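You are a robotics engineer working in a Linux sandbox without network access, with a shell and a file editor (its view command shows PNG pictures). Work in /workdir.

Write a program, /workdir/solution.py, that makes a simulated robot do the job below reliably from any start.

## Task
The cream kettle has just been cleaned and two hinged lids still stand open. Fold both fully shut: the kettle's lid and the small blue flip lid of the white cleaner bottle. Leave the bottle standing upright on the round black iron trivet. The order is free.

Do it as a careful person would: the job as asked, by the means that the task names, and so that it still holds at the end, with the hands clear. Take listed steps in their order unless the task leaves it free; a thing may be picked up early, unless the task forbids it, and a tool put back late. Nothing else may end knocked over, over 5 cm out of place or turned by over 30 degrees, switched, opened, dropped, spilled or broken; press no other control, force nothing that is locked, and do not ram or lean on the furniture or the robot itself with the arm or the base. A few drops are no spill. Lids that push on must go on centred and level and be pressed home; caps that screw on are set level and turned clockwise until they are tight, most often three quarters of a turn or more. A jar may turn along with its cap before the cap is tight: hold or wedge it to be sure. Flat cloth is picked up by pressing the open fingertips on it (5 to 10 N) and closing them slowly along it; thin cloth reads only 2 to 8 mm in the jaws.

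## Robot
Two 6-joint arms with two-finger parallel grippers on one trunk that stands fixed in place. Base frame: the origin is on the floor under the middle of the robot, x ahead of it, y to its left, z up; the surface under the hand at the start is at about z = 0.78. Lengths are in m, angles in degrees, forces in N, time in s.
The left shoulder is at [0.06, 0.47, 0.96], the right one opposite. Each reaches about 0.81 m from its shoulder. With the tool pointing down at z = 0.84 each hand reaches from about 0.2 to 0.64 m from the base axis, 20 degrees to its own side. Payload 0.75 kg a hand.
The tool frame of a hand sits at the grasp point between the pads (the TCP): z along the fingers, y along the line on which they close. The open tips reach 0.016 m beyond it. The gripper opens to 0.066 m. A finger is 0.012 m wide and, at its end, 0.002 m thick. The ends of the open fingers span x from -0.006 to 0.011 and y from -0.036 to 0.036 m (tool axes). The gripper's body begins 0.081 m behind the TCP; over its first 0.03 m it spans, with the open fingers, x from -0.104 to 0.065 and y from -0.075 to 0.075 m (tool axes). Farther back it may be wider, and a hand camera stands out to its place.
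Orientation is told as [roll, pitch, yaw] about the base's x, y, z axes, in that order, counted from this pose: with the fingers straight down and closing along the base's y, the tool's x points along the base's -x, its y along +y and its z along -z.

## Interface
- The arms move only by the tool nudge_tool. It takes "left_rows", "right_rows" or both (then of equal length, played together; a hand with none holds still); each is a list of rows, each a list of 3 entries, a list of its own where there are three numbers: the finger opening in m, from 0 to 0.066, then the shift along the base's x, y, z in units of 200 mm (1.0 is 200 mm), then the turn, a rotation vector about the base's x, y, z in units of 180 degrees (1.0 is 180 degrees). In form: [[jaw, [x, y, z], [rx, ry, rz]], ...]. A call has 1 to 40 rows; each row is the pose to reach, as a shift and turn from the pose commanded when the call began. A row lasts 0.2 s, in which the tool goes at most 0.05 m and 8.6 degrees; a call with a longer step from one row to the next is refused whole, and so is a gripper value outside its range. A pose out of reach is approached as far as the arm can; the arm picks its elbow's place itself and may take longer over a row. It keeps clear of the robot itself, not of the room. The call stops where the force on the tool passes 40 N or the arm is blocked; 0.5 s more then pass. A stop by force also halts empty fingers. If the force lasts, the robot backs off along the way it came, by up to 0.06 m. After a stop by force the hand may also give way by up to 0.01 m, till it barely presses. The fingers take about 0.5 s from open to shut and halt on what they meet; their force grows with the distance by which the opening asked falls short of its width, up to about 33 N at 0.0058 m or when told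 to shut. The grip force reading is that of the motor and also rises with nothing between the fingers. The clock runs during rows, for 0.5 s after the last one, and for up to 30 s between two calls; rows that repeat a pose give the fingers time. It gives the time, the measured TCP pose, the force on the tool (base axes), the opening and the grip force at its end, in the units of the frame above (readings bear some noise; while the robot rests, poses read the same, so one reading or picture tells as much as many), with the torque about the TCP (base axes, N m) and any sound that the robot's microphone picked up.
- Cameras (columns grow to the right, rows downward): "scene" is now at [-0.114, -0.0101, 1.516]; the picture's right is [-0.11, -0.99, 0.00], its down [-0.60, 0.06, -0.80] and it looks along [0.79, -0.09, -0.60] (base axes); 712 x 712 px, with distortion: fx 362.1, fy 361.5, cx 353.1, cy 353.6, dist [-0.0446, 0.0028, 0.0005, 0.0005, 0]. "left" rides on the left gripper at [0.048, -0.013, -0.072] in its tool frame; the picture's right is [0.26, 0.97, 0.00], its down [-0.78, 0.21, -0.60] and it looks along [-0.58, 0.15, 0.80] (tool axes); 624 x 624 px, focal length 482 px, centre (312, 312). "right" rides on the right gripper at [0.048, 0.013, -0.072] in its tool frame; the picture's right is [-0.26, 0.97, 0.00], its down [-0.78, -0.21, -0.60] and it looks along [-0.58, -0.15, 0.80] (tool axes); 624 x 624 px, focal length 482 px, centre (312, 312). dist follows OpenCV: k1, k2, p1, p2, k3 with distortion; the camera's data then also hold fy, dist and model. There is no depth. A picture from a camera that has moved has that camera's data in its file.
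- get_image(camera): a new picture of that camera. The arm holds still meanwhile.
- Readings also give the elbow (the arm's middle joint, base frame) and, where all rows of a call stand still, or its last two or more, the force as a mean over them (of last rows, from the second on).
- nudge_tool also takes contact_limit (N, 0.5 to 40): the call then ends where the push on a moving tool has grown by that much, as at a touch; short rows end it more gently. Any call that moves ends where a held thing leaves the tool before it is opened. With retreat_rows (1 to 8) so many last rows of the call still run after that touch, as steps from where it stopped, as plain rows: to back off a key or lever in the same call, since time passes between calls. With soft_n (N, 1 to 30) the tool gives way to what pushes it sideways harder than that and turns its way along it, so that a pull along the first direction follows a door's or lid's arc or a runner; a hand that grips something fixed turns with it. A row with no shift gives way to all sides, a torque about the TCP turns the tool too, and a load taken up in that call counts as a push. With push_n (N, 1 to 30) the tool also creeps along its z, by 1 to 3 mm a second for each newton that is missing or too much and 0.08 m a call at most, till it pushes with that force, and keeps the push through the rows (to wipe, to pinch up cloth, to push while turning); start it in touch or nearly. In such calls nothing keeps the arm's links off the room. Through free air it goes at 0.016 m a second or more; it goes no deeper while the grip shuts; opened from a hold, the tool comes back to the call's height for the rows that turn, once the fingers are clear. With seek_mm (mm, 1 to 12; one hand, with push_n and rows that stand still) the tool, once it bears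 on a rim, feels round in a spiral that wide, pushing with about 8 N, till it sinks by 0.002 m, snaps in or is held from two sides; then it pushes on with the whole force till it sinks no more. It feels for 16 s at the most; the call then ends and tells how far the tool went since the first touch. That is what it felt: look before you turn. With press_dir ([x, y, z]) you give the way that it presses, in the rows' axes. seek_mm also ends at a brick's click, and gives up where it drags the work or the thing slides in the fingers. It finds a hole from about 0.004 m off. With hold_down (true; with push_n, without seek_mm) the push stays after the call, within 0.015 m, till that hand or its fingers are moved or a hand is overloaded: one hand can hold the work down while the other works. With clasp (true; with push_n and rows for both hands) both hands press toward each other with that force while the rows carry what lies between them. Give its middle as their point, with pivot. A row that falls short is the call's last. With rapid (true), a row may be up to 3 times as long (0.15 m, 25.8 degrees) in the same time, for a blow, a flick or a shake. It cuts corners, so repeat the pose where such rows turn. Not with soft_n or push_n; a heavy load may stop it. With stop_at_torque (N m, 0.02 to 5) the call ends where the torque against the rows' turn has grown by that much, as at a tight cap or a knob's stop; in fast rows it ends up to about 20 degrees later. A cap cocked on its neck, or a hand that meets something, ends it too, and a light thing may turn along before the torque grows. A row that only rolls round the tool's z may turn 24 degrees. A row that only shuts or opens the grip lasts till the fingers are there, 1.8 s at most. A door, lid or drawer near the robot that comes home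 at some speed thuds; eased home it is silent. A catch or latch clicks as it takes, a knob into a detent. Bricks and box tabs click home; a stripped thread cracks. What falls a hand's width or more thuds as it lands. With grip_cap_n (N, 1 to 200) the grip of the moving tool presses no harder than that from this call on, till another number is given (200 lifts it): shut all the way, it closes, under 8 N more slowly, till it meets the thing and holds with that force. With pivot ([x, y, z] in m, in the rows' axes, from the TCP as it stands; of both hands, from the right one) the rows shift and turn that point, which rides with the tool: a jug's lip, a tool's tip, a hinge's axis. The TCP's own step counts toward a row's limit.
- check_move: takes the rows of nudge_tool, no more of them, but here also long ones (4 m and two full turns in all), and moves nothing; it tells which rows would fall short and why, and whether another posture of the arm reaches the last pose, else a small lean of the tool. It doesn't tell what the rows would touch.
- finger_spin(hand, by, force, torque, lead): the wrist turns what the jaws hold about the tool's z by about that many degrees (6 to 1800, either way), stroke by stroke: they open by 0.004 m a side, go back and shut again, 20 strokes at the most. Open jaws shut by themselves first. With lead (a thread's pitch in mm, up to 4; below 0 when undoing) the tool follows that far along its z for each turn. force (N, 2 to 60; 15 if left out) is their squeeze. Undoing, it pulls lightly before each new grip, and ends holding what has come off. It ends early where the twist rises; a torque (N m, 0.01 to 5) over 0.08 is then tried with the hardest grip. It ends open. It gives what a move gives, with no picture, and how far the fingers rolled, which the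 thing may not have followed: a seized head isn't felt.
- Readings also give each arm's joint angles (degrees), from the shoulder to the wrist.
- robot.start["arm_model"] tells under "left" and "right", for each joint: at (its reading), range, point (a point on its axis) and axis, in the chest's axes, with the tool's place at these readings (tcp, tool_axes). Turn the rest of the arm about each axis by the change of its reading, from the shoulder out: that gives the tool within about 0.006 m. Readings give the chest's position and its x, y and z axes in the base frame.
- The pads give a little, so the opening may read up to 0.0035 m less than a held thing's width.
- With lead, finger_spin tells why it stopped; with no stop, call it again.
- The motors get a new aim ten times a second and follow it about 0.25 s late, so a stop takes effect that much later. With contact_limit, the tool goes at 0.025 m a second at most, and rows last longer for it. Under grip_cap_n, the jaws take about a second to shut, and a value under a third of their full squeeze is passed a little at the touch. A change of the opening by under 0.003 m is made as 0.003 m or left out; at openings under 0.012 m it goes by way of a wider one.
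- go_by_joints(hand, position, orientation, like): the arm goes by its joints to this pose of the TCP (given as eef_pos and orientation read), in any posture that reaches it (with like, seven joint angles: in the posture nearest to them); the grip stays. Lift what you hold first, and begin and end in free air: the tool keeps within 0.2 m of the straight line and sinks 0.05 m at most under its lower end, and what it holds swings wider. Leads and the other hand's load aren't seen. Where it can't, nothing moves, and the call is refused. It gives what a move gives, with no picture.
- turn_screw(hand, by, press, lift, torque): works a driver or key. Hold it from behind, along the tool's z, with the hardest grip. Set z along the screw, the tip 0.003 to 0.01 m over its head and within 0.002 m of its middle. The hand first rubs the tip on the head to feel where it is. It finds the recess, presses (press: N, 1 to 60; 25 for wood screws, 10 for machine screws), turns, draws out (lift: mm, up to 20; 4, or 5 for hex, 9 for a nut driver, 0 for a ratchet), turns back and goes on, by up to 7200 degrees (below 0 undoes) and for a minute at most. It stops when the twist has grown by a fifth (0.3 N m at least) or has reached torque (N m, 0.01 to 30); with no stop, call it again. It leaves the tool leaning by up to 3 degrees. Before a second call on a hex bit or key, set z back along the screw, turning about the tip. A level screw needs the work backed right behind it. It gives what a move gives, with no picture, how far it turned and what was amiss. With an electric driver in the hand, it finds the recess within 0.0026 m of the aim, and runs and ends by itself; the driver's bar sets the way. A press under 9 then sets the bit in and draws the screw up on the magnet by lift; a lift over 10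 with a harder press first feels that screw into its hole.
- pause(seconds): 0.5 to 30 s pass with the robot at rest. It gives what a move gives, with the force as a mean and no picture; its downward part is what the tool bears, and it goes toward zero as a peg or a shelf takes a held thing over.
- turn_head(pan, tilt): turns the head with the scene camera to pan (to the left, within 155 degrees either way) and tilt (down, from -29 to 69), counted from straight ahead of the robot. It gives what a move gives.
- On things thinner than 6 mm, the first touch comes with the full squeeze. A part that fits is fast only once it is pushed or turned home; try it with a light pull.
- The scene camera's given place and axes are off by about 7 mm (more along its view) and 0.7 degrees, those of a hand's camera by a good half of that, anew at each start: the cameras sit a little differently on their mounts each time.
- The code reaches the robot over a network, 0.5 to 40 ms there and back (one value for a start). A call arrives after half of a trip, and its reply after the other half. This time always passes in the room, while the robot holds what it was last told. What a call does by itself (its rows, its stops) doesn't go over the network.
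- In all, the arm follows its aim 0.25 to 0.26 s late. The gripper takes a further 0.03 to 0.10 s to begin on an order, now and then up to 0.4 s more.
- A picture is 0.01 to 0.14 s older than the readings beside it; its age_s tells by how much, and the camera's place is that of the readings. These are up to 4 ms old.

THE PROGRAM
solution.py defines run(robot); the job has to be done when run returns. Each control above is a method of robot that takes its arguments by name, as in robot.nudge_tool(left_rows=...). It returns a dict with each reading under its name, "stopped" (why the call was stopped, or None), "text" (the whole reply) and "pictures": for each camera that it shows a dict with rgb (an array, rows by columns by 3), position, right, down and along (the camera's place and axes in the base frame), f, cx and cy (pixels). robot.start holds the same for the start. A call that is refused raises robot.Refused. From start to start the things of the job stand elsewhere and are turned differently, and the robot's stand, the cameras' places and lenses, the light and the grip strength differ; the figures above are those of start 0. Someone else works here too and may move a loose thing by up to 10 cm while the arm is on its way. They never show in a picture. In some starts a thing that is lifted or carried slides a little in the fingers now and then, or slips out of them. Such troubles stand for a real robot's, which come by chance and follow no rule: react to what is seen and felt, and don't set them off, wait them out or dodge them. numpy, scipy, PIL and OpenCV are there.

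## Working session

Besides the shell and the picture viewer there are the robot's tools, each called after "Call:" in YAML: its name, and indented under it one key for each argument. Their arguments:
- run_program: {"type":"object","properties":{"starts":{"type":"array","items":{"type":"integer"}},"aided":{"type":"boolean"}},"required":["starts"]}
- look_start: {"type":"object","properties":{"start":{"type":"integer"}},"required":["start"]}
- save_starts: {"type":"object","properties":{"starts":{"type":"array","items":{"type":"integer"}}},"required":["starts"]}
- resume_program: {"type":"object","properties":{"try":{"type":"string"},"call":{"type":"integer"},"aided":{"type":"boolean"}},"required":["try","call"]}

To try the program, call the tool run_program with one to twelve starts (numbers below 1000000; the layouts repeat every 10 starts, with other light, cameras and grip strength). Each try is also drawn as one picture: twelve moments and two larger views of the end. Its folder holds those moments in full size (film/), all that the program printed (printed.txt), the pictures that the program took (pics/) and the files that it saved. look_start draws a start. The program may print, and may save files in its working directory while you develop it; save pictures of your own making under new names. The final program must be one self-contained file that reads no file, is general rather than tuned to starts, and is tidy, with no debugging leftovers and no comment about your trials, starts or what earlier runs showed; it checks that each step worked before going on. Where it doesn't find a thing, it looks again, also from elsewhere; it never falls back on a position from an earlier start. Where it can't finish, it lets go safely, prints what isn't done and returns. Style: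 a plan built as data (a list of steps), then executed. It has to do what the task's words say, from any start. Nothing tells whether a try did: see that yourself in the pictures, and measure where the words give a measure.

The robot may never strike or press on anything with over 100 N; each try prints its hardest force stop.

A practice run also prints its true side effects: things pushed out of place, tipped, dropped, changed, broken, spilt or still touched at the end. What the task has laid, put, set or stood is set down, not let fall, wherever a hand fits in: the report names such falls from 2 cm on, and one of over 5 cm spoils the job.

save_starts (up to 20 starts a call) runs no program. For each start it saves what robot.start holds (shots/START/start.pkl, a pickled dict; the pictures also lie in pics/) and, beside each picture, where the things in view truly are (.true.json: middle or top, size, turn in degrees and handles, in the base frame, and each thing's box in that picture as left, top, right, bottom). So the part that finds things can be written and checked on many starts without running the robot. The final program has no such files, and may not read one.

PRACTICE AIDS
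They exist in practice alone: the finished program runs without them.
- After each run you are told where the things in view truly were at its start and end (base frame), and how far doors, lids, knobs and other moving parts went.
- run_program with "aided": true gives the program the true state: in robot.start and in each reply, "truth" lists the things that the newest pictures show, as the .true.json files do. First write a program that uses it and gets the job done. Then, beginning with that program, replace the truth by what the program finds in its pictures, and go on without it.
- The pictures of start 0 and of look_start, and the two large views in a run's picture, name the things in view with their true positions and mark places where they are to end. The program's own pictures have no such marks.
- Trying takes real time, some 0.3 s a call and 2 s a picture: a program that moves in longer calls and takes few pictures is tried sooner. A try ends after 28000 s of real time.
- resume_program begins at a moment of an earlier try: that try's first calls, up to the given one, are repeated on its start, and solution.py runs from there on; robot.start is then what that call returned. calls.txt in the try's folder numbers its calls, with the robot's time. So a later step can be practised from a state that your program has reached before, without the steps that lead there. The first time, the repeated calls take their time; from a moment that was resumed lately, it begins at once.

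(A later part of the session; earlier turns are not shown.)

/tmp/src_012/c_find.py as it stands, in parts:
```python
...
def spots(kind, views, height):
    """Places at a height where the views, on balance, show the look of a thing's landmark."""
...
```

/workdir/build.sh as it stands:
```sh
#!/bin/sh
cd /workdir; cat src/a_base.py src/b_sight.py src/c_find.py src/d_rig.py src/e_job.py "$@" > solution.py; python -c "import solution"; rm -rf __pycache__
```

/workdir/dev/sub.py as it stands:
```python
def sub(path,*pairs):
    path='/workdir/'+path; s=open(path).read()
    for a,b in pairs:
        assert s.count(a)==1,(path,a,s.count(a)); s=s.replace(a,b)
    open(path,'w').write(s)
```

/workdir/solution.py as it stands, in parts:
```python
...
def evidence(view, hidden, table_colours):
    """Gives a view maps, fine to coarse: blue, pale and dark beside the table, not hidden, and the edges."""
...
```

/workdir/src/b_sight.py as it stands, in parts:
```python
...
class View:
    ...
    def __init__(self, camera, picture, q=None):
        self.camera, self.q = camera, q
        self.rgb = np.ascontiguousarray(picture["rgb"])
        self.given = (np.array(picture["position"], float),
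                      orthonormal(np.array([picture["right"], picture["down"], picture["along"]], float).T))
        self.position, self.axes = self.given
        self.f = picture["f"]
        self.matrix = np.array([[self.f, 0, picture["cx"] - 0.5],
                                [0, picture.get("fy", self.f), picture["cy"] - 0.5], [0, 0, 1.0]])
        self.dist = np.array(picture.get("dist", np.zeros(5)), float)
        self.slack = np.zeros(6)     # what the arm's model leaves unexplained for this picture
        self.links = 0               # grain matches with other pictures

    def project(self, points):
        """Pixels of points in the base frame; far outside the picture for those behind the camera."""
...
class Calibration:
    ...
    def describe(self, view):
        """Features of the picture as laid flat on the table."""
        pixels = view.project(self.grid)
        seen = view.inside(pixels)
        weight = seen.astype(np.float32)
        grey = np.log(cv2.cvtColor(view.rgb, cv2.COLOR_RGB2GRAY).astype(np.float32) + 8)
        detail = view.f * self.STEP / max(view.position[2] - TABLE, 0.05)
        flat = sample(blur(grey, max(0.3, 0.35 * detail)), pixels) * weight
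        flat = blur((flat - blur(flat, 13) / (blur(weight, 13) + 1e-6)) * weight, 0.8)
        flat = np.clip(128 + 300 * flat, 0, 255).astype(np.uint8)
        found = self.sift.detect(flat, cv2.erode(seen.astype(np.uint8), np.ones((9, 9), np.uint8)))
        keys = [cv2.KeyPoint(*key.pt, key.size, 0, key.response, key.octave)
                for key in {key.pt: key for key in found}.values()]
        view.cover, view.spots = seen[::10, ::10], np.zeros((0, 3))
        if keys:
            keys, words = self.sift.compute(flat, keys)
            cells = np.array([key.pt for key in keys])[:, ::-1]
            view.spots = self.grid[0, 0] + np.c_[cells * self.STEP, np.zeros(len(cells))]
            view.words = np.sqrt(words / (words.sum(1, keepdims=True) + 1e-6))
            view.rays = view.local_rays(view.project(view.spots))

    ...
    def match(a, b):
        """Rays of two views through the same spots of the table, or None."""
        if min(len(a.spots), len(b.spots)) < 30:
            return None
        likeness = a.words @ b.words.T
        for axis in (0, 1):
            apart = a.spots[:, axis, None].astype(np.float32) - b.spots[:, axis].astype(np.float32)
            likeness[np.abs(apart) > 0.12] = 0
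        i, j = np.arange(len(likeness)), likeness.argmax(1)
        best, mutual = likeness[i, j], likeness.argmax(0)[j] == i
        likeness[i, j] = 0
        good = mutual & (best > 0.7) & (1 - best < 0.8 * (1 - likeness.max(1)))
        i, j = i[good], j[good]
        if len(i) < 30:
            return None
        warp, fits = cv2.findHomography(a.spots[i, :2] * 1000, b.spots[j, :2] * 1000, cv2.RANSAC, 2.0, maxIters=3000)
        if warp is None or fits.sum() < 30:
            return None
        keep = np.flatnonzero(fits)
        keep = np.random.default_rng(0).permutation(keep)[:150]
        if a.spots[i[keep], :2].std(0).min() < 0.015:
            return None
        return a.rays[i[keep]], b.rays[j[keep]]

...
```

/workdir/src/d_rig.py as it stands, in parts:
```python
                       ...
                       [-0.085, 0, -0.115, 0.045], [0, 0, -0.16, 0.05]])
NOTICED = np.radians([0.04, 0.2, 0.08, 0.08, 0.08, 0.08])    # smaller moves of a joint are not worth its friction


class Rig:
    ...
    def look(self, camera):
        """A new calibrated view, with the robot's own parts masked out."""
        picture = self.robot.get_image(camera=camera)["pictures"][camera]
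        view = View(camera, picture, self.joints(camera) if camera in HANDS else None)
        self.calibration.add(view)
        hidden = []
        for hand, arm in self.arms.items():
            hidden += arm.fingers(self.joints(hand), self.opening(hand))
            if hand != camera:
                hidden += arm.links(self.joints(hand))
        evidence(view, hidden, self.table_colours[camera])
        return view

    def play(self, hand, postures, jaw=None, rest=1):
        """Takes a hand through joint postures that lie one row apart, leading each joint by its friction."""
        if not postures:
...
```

```bash
cd /workdir; cat > /tmp/ed.py <<'E'
exec(open('dev/sub.py').read())
sub('src/d_rig.py',
('''are not worth its friction
''','''are not worth its friction
RECENT = 9       # the most views that things are ever found in at once; of older ones only the grain is kept
'''),
('''        evidence(view, hidden, self.table_colours[camera])
        return view
''','''        evidence(view, hidden, self.table_colours[camera])
        for older in self.calibration.views[:-RECENT]:
            older.rgb = older.maps = None
        return view
'''))
sub('src/b_sight.py',
('''        self.links = 0               # grain matches with other pictures
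''','''        self.links = 0               # grain matches with other pictures
        self.maps = None             # what the picture shows of the things
'''),
('''        pixels = view.project(self.grid)
        seen''','''        pixels = np.vstack([np.float32(view.project(strip)) for strip in np.array_split(self.grid, 16)])
        seen'''),
('''            apart = a.spots[:, axis, None].astype(np.float32) - b.spots[:, axis].astype(np.float32)
            likeness[np.abs(apart) > 0.12] = 0
''','''            likeness[np.abs(np.float32(a.spots[:, axis, None]) - np.float32(b.spots[:, axis])) > 0.12] = 0
'''))
E
python /tmp/ed.py && ./build.sh && cd dev && python mem.py 017_start53 /workdir/solution.py
```

```text
Setback in seeing that the bottle stands on the trivet: the right hand was stopped: stopped in row 8 (right hand): the held thing left the tool; the commanded pose is now the measured one.
The job is done.
calls 99 worst diff mm 0.000 anon MB [45, 174, 195, 209, 177, 180, 188, 219, 238, 273] 273 peak 384 cpu 110
```

```bash
cd /workdir; cat > /tmp/ed.py <<'E'
exec(open('dev/sub.py').read())
sub('src/b_sight.py',
('''        view.cover, view.spots = seen[::10, ::10], np.zeros((0, 3))
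''','''        view.cover, view.spots = seen[::10, ::10].copy(), np.zeros((0, 3))
'''),
('''            view.words = np.sqrt(words / (words.sum(1, keepdims=True) + 1e-6))
''','''            view.words = np.uint8(words)
'''),
('''        likeness = a.words @ b.words.T
''','''        roots_a, roots_b = (np.sqrt(words / (words.sum(1, keepdims=True) + 1e-6))
                            for words in (np.float32(a.words), np.float32(b.words)))
        likeness = roots_a @ roots_b.T
'''))
E
python /tmp/ed.py && ./build.sh && cd dev && python split.py 018_start60 && python mem.py 017_start53 /workdir/solution.py; awk 'length>120{print FILENAME":"FNR": "length}' ../solution.py
```

```text
Setback in seeing that the bottle stands on the trivet: the right hand was stopped: stopped in row 8 (right hand): the held thing left the tool; the commanded pose is now the measured one.
The job is done.
calls 99 worst diff mm 0.000 anon MB [45, 174, 181, 230, 227, 238, 224, 222, 228, 229] 239 peak 339 cpu 118
```

Call:
run_program:
  starts: [201350,312461,423572,534683,645794,756805,867916,978027,189138,290249,301357,412462]

```text
start 201350: the program ran to its end; ended at 214 s after 80 calls; force stops 0; side effects: none; picture: runs/022_start201350/film.png
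truly, at the start (base frame, m): kettle lid middle [0.471, 0.177, 1.036], turned to 82.0 degrees (shut 0.0, open 82.0); cream cleaner flip lid middle [0.5, -0.196, 1.002], turned to 120.0 degrees (shut 0.0, open 150.0); cream cleaner middle [0.482, -0.224, 0.883], turned -33.0 degrees; trivet top [0.47, 0.02, 0.798], turned -90.0 degrees; wooden spatula middle [0.33, 0.65, 0.786], turned -90.0 degrees; turner middle [0.33, -0.4, 0.79], turned -90.0 degrees; kettle middle [0.47, 0.198, 0.878], turned -90.0 degrees
truly, at the end (base frame, m): kettle lid middle [0.471, 0.226, 0.979], turned to -0.0 degrees (shut 0.0, open 82.0); cream cleaner flip lid middle [0.465, 0.005, 1.008], turned to -0.0 degrees (shut 0.0, open 150.0); cream cleaner middle [0.465, 0.005, 0.901], turned -14.0 degrees; trivet top [0.47, 0.02, 0.798], turned -90.0 degrees
truly, parts that move: kettle lid turns from 0 (shut) to 82 (open) degrees: 82 at the start, -0 to 82 on the way, -0 at the end; cream cleaner flip lid turns from 0 (shut) to 150 (open) degrees: 120 at the start, -0 to 120 on the way, -0 at the end; kettle switch turns from 0 (shut) to 14 (open) degrees: 0 at the start, 0 to 0 on the way, 0 at the end; hob minus key slides from 0 (shut) to 2 (open) mm: -0 at the start, -0 to -0 on the way, -0 at the end; hob plus key slides from 0 (shut) to 2 (open) mm: -0 at the start, -0 to -0 on the way, -0 at the end; hob power key slides from 0 (shut) to 2 (open) mm: -0 at the start, -0 to -0 on the way, -0 at the end
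The job is done.

start 312461: the program ran to its end; ended at 209 s after 82 calls; force stops 0; side effects: none; picture: runs/022_start312461/film.png
truly, at the start (base frame, m): kettle lid middle [0.471, 0.127, 1.036], turned to 82.0 degrees (shut 0.0, open 82.0); cream cleaner flip lid middle [0.286, -0.23, 1.002], turned to 120.0 degrees (shut 0.0, open 150.0); cream cleaner middle [0.319, -0.227, 0.883], turned 94.0 degrees; trivet top [0.47, -0.03, 0.798], turned -90.0 degrees; kettle switch middle [0.373, 0.124, 0.802], turned to 0.0 degrees (shut 0.0, open 14.0); kettle middle [0.47, 0.148, 0.878], turned -90.0 degrees; trivet middle [0.47, -0.03, 0.789], turned -90.0 degrees
truly, at the end (base frame, m): kettle lid middle [0.471, 0.176, 0.979], turned to -0.0 degrees (shut 0.0, open 82.0); cream cleaner flip lid middle [0.471, -0.036, 1.008], turned to -0.0 degrees (shut 0.0, open 150.0); cream cleaner middle [0.471, -0.036, 0.901], turned 96.0 degrees; trivet top [0.47, -0.03, 0.798], turned -90.0 degrees
truly, parts that move: kettle lid turns from 0 (shut) to 82 (open) degrees: 82 at the start, -0 to 82 on the way, -0 at the end; cream cleaner flip lid turns from 0 (shut) to 150 (open) degrees: 120 at the start, -0 to 120 on the way, -0 at the end; kettle switch turns from 0 (shut) to 14 (open) degrees: 0 at the start, 0 to 0 on the way, 0 at the end; hob minus key slides from 0 (shut) to 2 (open) mm: -0 at the start, -0 to -0 on the way, -0 at the end; hob plus key slides from 0 (shut) to 2 (open) mm: -0 at the start, -0 to -0 on the way, -0 at the end; hob power key slides from 0 (shut) to 2 (open) mm: -0 at the start, -0 to -0 on the way, -0 at the end
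The job is done.

start 423572: the program ran to its end; ended at 210 s after 83 calls; force stops 0; side effects: none; picture: runs/022_start423572/film.png
truly, at the start (base frame, m): kettle lid middle [0.471, 0.077, 1.036], turned to 82.0 degrees (shut 0.0, open 82.0); cream cleaner flip lid middle [0.466, -0.327, 1.002], turned to 120.0 degrees (shut 0.0, open 150.0); cream cleaner middle [0.482, -0.297, 0.883], turned 152.0 degrees; trivet top [0.456, -0.131, 0.798], turned 6.0 degrees; wooden spatula middle [0.33, 0.55, 0.786], turned -90.0 degrees; trivet middle [0.456, -0.131, 0.789], turned 6.0 degrees
truly, at the end (base frame, m): kettle lid middle [0.471, 0.126, 0.979], turned to -0.0 degrees (shut 0.0, open 82.0); cream cleaner flip lid middle [0.451, -0.128, 1.008], turned to -0.0 degrees (shut 0.0, open 150.0); cream cleaner middle [0.451, -0.128, 0.901], turned 170.0 degrees; trivet top [0.456, -0.131, 0.798], turned 6.0 degrees
truly, parts that move: kettle lid turns from 0 (shut) to 82 (open) degrees: 82 at the start, -0 to 82 on the way, -0 at the end; cream cleaner flip lid turns from 0 (shut) to 150 (open) degrees: 120 at the start, -0 to 120 on the way, -0 at the end; kettle switch turns from 0 (shut) to 14 (open) degrees: 0 at the start, 0 to 0 on the way, 0 at the end; hob power key slides from 0 (shut) to 2 (open) mm: -0 at the start, -0 to -0 on the way, -0 at the end; hob plus key slides from 0 (shut) to 2 (open) mm: -0 at the start, -0 to -0 on the way, -0 at the end; hob minus key slides from 0 (shut) to 2 (open) mm: -0 at the start, -0 to -0 on the way, -0 at the end
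The job is done.

start 534683: the program ran to its end; ended at 211 s after 80 calls; force stops 0; side effects: none; picture: runs/022_start534683/film.png
truly, at the start (base frame, m): kettle lid middle [0.471, 0.177, 1.036], turned to 82.0 degrees (shut 0.0, open 82.0); cream cleaner flip lid middle [0.427, -0.172, 1.002], turned to 120.0 degrees (shut 0.0, open 150.0); cream cleaner middle [0.455, -0.191, 0.883], turned 55.0 degrees; trivet top [0.47, 0.02, 0.798], turned -90.0 degrees; wooden spatula middle [0.33, 0.65, 0.786], turned -90.0 degrees
truly, at the end (base frame, m): kettle lid middle [0.471, 0.226, 0.979], turned to -0.0 degrees (shut 0.0, open 82.0); cream cleaner flip lid middle [0.471, 0.011, 1.008], turned to -0.0 degrees (shut 0.0, open 150.0); cream cleaner middle [0.471, 0.011, 0.901], turned 69.0 degrees; trivet top [0.47, 0.02, 0.798], turned -90.0 degrees
truly, parts that move: kettle lid turns from 0 (shut) to 82 (open) degrees: 82 at the start, -0 to 82 on the way, -0 at the end; cream cleaner flip lid turns from 0 (shut) to 150 (open) degrees: 120 at the start, -0 to 120 on the way, -0 at the end; kettle switch turns from 0 (shut) to 14 (open) degrees: 0 at the start, 0 to 0 on the way, 0 at the end; hob minus key slides from 0 (shut) to 2 (open) mm: -0 at the start, -0 to -0 on the way, -0 at the end; hob plus key slides from 0 (shut) to 2 (open) mm: -0 at the start, -0 to -0 on the way, -0 at the end; hob power key slides from 0 (shut) to 2 (open) mm: -0 at the start, -0 to -0 on the way, -0 at the end
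The job is done.

start 645794: the program ran to its end; ended at 265 s after 105 calls; force stops 0; side effects: none; picture: runs/022_start645794/film.png
truly, at the start (base frame, m): kettle lid middle [0.521, 0.127, 1.036], turned to 82.0 degrees (shut 0.0, open 82.0); cream cleaner flip lid middle [0.394, -0.186, 1.002], turned to 120.0 degrees (shut 0.0, open 150.0); cream cleaner middle [0.366, -0.204, 0.883], turned -57.0 degrees; trivet top [0.52, -0.03, 0.798], turned -90.0 degrees; wooden spatula middle [0.38, 0.6, 0.786], turned -90.0 degrees
truly, at the end (base frame, m): kettle lid middle [0.521, 0.176, 0.979], turned to -0.0 degrees (shut 0.0, open 82.0); cream cleaner flip lid middle [0.518, -0.039, 1.008], turned to -0.0 degrees (shut 0.0, open 150.0); cream cleaner middle [0.518, -0.039, 0.901], turned -50.0 degrees; trivet top [0.52, -0.03, 0.798], turned -90.0 degrees
truly, parts that move: kettle lid turns from 0 (shut) to 82 (open) degrees: 82 at the start, -0 to 82 on the way, -0 at the end; cream cleaner flip lid turns from 0 (shut) to 150 (open) degrees: 120 at the start, -0 to 120 on the way, -0 at the end; kettle switch turns from 0 (shut) to 14 (open) degrees: 0 at the start, 0 to 0 on the way, 0 at the end; hob minus key slides from 0 (shut) to 2 (open) mm: -0 at the start, -0 to -0 on the way, -0 at the end; hob plus key slides from 0 (shut) to 2 (open) mm: -0 at the start, -0 to -0 on the way, -0 at the end; hob power key slides from 0 (shut) to 2 (open) mm: -0 at the start, -0 to -0 on the way, -0 at the end
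Setback in seeing that the bottle stands on the trivet: the right hand was stopped: stopped in row 11 (right hand): the held thing left the tool; the commanded pose is now the measured one.
The job is done.

start 756805: the program ran to its end; ended at 211 s after 84 calls; force stops 0; side effects: none; picture: runs/022_start756805/film.png
truly, at the start (base frame, m): kettle lid middle [0.471, 0.177, 1.036], turned to 82.0 degrees (shut 0.0, open 82.0); cream cleaner flip lid middle [0.488, -0.168, 1.002], turned to 120.0 degrees (shut 0.0, open 150.0); cream cleaner middle [0.475, -0.137, 0.883], turned -157.0 degrees; trivet top [0.47, 0.02, 0.798], turned -90.0 degrees; wooden spatula middle [0.33, 0.65, 0.786], turned -90.0 degrees; trivet middle [0.47, 0.02, 0.789], turned -90.0 degrees
truly, at the end (base frame, m): kettle lid middle [0.471, 0.226, 0.979], turned to -0.0 degrees (shut 0.0, open 82.0); cream cleaner flip lid middle [0.464, 0.012, 1.008], turned to -0.0 degrees (shut 0.0, open 150.0); cream cleaner middle [0.465, 0.012, 0.901], turned -146.0 degrees; trivet top [0.47, 0.02, 0.798], turned -90.0 degrees
truly, parts that move: kettle lid turns from 0 (shut) to 82 (open) degrees: 82 at the start, -0 to 82 on the way, -0 at the end; cream cleaner flip lid turns from 0 (shut) to 150 (open) degrees: 120 at the start, -0 to 120 on the way, -0 at the end; kettle switch turns from 0 (shut) to 14 (open) degrees: 0 at the start, 0 to 0 on the way, 0 at the end; hob minus key slides from 0 (shut) to 2 (open) mm: -0 at the start, -0 to -0 on the way, -0 at the end; hob plus key slides from 0 (shut) to 2 (open) mm: -0 at the start, -0 to -0 on the way, -0 at the end; hob power key slides from 0 (shut) to 2 (open) mm: -0 at the start, -0 to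 -0 on the way, -0 at the end
The job is done.

start 867916: the program ran to its end; ended at 213 s after 82 calls; force stops 0; side effects: none; picture: runs/022_start867916/film.png
truly, at the start (base frame, m): kettle lid middle [0.471, 0.077, 1.036], turned to 82.0 degrees (shut 0.0, open 82.0); cream cleaner flip lid middle [0.321, -0.259, 1.002], turned to 120.0 degrees (shut 0.0, open 150.0); cream cleaner middle [0.354, -0.26, 0.883], turned 89.0 degrees; trivet top [0.47, -0.08, 0.798], turned -90.0 degrees; wooden spatula middle [0.33, 0.55, 0.786], turned -90.0 degrees
truly, at the end (base frame, m): kettle lid middle [0.471, 0.127, 0.979], turned to -0.0 degrees (shut 0.0, open 82.0); cream cleaner flip lid middle [0.466, -0.089, 1.008], turned to -0.0 degrees (shut 0.0, open 150.0); cream cleaner middle [0.465, -0.089, 0.901], turned 95.0 degrees; trivet top [0.47, -0.08, 0.798], turned -90.0 degrees
truly, parts that move: kettle lid turns from 0 (shut) to 82 (open) degrees: 82 at the start, -0 to 82 on the way, -0 at the end; cream cleaner flip lid turns from 0 (shut) to 150 (open) degrees: 120 at the start, -0 to 120 on the way, -0 at the end; kettle switch turns from 0 (shut) to 14 (open) degrees: 0 at the start, 0 to 0 on the way, 0 at the end; hob power key slides from 0 (shut) to 2 (open) mm: -0 at the start, -0 to -0 on the way, -0 at the end; hob plus key slides from 0 (shut) to 2 (open) mm: -0 at the start, -0 to -0 on the way, -0 at the end; hob minus key slides from 0 (shut) to 2 (open) mm: -0 at the start, -0 to -0 on the way, -0 at the end
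The job is done.

start 978027: the program ran to its end; ended at 213 s after 84 calls; force stops 0; side effects: none; picture: runs/022_start978027/film.png
truly, at the start (base frame, m): kettle lid middle [0.471, 0.077, 1.036], turned to 82.0 degrees (shut 0.0, open 82.0); cream cleaner flip lid middle [0.408, -0.263, 1.002], turned to 120.0 degrees (shut 0.0, open 150.0); cream cleaner middle [0.441, -0.268, 0.883], turned 82.0 degrees; trivet top [0.47, -0.08, 0.798], turned -90.0 degrees; wooden spatula middle [0.33, 0.55, 0.786], turned -90.0 degrees; trivet middle [0.47, -0.08, 0.789], turned -90.0 degrees
truly, at the end (base frame, m): kettle lid middle [0.471, 0.127, 0.979], turned to -0.0 degrees (shut 0.0, open 82.0); cream cleaner flip lid middle [0.466, -0.089, 1.008], turned to -0.0 degrees (shut 0.0, open 150.0); cream cleaner middle [0.466, -0.089, 0.901], turned 97.0 degrees; trivet top [0.47, -0.08, 0.798], turned -90.0 degrees
truly, parts that move: kettle lid turns from 0 (shut) to 82 (open) degrees: 82 at the start, -0 to 82 on the way, -0 at the end; cream cleaner flip lid turns from 0 (shut) to 150 (open) degrees: 120 at the start, -0 to 120 on the way, -0 at the end; kettle switch turns from 0 (shut) to 14 (open) degrees: 0 at the start, 0 to 0 on the way, 0 at the end; hob power key slides from 0 (shut) to 2 (open) mm: -0 at the start, -0 to -0 on the way, -0 at the end; hob plus key slides from 0 (shut) to 2 (open) mm: -0 at the start, -0 to -0 on the way, -0 at the end; hob minus key slides from 0 (shut) to 2 (open) mm: -0 at the start, -0 to -0 on the way, -0 at the end
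The job is done.

start 189138: the program ran to its end; ended at 212 s after 82 calls; force stops 0; side effects: none; picture: runs/022_start189138/film.png
truly, at the start (base frame, m): kettle lid middle [0.521, 0.177, 1.036], turned to 82.0 degrees (shut 0.0, open 82.0); cream cleaner flip lid middle [0.468, -0.151, 1.002], turned to 120.0 degrees (shut 0.0, open 150.0); cream cleaner middle [0.5, -0.16, 0.883], turned 74.0 degrees; trivet top [0.52, 0.02, 0.798], turned -90.0 degrees; wooden spatula middle [0.38, 0.65, 0.786], turned -90.0 degrees
truly, at the end (base frame, m): kettle lid middle [0.521, 0.226, 0.979], turned to -0.0 degrees (shut 0.0, open 82.0); cream cleaner flip lid middle [0.521, 0.006, 1.008], turned to -0.0 degrees (shut 0.0, open 150.0); cream cleaner middle [0.521, 0.007, 0.901], turned 59.0 degrees; trivet top [0.52, 0.02, 0.798], turned -90.0 degrees
truly, parts that move: kettle lid turns from 0 (shut) to 82 (open) degrees: 82 at the start, -0 to 82 on the way, -0 at the end; cream cleaner flip lid turns from 0 (shut) to 150 (open) degrees: 120 at the start, -0 to 120 on the way, -0 at the end; kettle switch turns from 0 (shut) to 14 (open) degrees: 0 at the start, 0 to 0 on the way, 0 at the end; hob minus key slides from 0 (shut) to 2 (open) mm: -0 at the start, -0 to -0 on the way, -0 at the end; hob plus key slides from 0 (shut) to 2 (open) mm: -0 at the start, -0 to -0 on the way, -0 at the end; hob power key slides from 0 (shut) to 2 (open) mm: -0 at the start, -0 to -0 on the way, -0 at the end
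The job is done.

start 290249: the program ran to its end; ended at 213 s after 85 calls; force stops 0; side effects: none; picture: runs/022_start290249/film.png
truly, at the start (base frame, m): kettle lid middle [0.471, 0.177, 1.036], turned to 82.0 degrees (shut 0.0, open 82.0); cream cleaner flip lid middle [0.412, -0.179, 1.002], turned to 120.0 degrees (shut 0.0, open 150.0); cream cleaner middle [0.445, -0.173, 0.883], turned 100.0 degrees; trivet top [0.47, 0.02, 0.798], turned -90.0 degrees; wooden spatula middle [0.33, 0.65, 0.786], turned -90.0 degrees
truly, at the end (base frame, m): kettle lid middle [0.471, 0.227, 0.979], turned to -0.0 degrees (shut 0.0, open 82.0); cream cleaner flip lid middle [0.471, 0.016, 1.008], turned to -0.0 degrees (shut 0.0, open 150.0); cream cleaner middle [0.471, 0.016, 0.901], turned 113.0 degrees; trivet top [0.47, 0.02, 0.798], turned -90.0 degrees
truly, parts that move: kettle lid turns from 0 (shut) to 82 (open) degrees: 82 at the start, -0 to 82 on the way, -0 at the end; cream cleaner flip lid turns from 0 (shut) to 150 (open) degrees: 120 at the start, -0 to 120 on the way, -0 at the end; kettle switch turns from 0 (shut) to 14 (open) degrees: 0 at the start, 0 to 0 on the way, 0 at the end; hob minus key slides from 0 (shut) to 2 (open) mm: -0 at the start, -0 to -0 on the way, -0 at the end; hob plus key slides from 0 (shut) to 2 (open) mm: -0 at the start, -0 to -0 on the way, -0 at the end; hob power key slides from 0 (shut) to 2 (open) mm: -0 at the start, -0 to -0 on the way, -0 at the end
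The job is done.

start 301357: the program ran to its end; ended at 217 s after 85 calls; force stops 0; side effects: none; picture: runs/022_start301357/film.png
truly, at the start (base frame, m): kettle lid middle [0.471, 0.077, 1.036], turned to 82.0 degrees (shut 0.0, open 82.0); cream cleaner flip lid middle [0.408, -0.263, 1.002], turned to 120.0 degrees (shut 0.0, open 150.0); cream cleaner middle [0.441, -0.268, 0.883], turned 82.0 degrees; trivet top [0.47, -0.08, 0.798], turned -90.0 degrees; wooden spatula middle [0.33, 0.55, 0.786], turned -90.0 degrees; trivet middle [0.47, -0.08, 0.789], turned -90.0 degrees
truly, at the end (base frame, m): kettle lid middle [0.471, 0.126, 0.979], turned to -0.0 degrees (shut 0.0, open 82.0); cream cleaner flip lid middle [0.466, -0.088, 1.008], turned to -0.0 degrees (shut 0.0, open 150.0); cream cleaner middle [0.465, -0.088, 0.901], turned 97.0 degrees; trivet top [0.47, -0.08, 0.798], turned -90.0 degrees
truly, parts that move: kettle lid turns from 0 (shut) to 82 (open) degrees: 82 at the start, -0 to 82 on the way, -0 at the end; cream cleaner flip lid turns from 0 (shut) to 150 (open) degrees: 120 at the start, -0 to 120 on the way, -0 at the end; kettle switch turns from 0 (shut) to 14 (open) degrees: 0 at the start, 0 to 0 on the way, 0 at the end; hob power key slides from 0 (shut) to 2 (open) mm: -0 at the start, -0 to -0 on the way, -0 at the end; hob plus key slides from 0 (shut) to 2 (open) mm: -0 at the start, -0 to -0 on the way, -0 at the end; hob minus key slides from 0 (shut) to 2 (open) mm: -0 at the start, -0 to -0 on the way, -0 at the end
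The job is done.

start 412462: the program ran to its end; ended at 212 s after 82 calls; force stops 0; side effects: none; picture: runs/022_start412462/film.png
truly, at the start (base frame, m): kettle lid middle [0.471, 0.077, 1.036], turned to 82.0 degrees (shut 0.0, open 82.0); cream cleaner flip lid middle [0.466, -0.326, 1.002], turned to 120.0 degrees (shut 0.0, open 150.0); cream cleaner middle [0.482, -0.297, 0.883], turned 152.0 degrees; trivet top [0.456, -0.131, 0.798], turned 6.0 degrees; wooden spatula middle [0.33, 0.55, 0.786], turned -90.0 degrees; trivet middle [0.456, -0.131, 0.789], turned 6.0 degrees
truly, at the end (base frame, m): kettle lid middle [0.471, 0.127, 0.979], turned to -0.0 degrees (shut 0.0, open 82.0); cream cleaner flip lid middle [0.453, -0.126, 1.008], turned to -0.0 degrees (shut 0.0, open 150.0); cream cleaner middle [0.453, -0.127, 0.901], turned 171.0 degrees; trivet top [0.456, -0.131, 0.798], turned 6.0 degrees
truly, parts that move: kettle lid turns from 0 (shut) to 82 (open) degrees: 82 at the start, -0 to 82 on the way, -0 at the end; cream cleaner flip lid turns from 0 (shut) to 150 (open) degrees: 120 at the start, -0 to 120 on the way, -0 at the end; kettle switch turns from 0 (shut) to 14 (open) degrees: 0 at the start, 0 to 0 on the way, 0 at the end; hob power key slides from 0 (shut) to 2 (open) mm: -0 at the start, -0 to -0 on the way, -0 at the end; hob plus key slides from 0 (shut) to 2 (open) mm: -0 at the start, -0 to -0 on the way, -0 at the end; hob minus key slides from 0 (shut) to 2 (open) mm: -0 at the start, -0 to -0 on the way, -0 at the end
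The job is done.
```

View /workdir/m0.png

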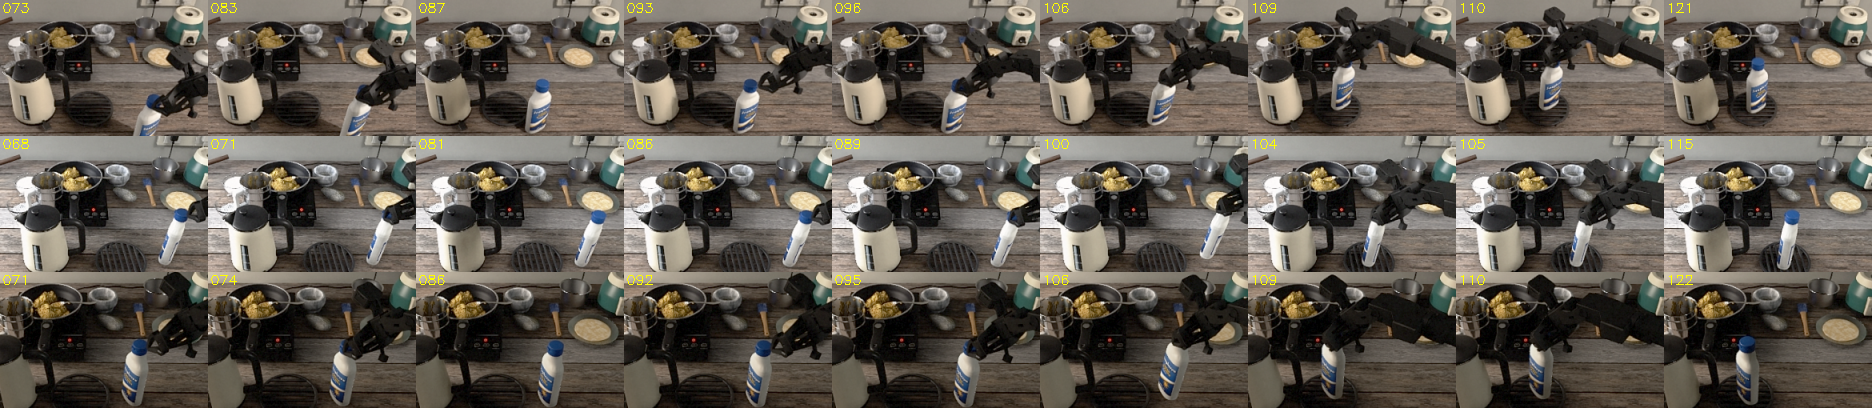

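View /workdir/runs/022_start645794/film.png

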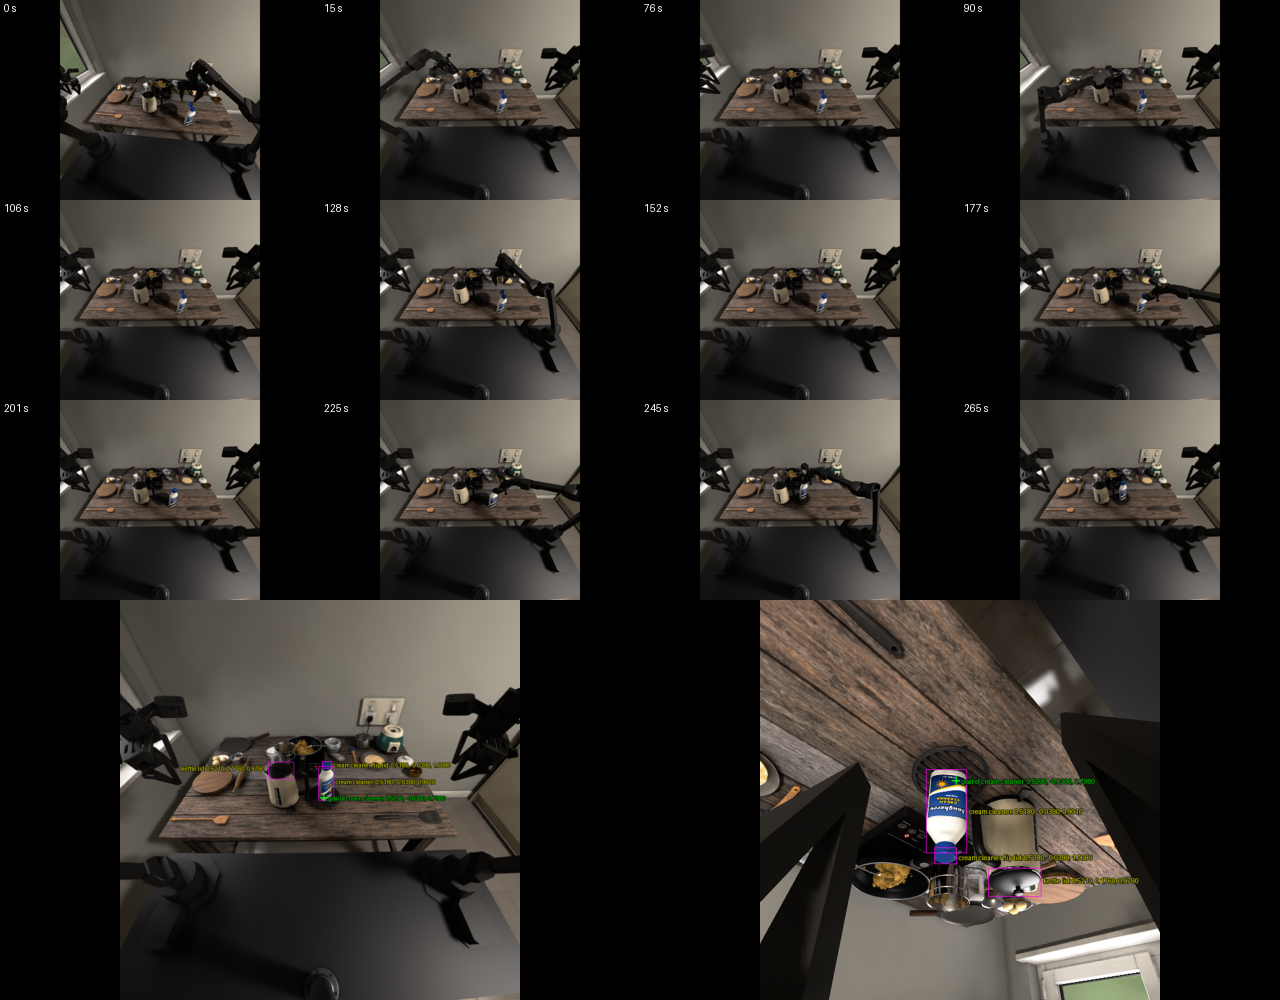

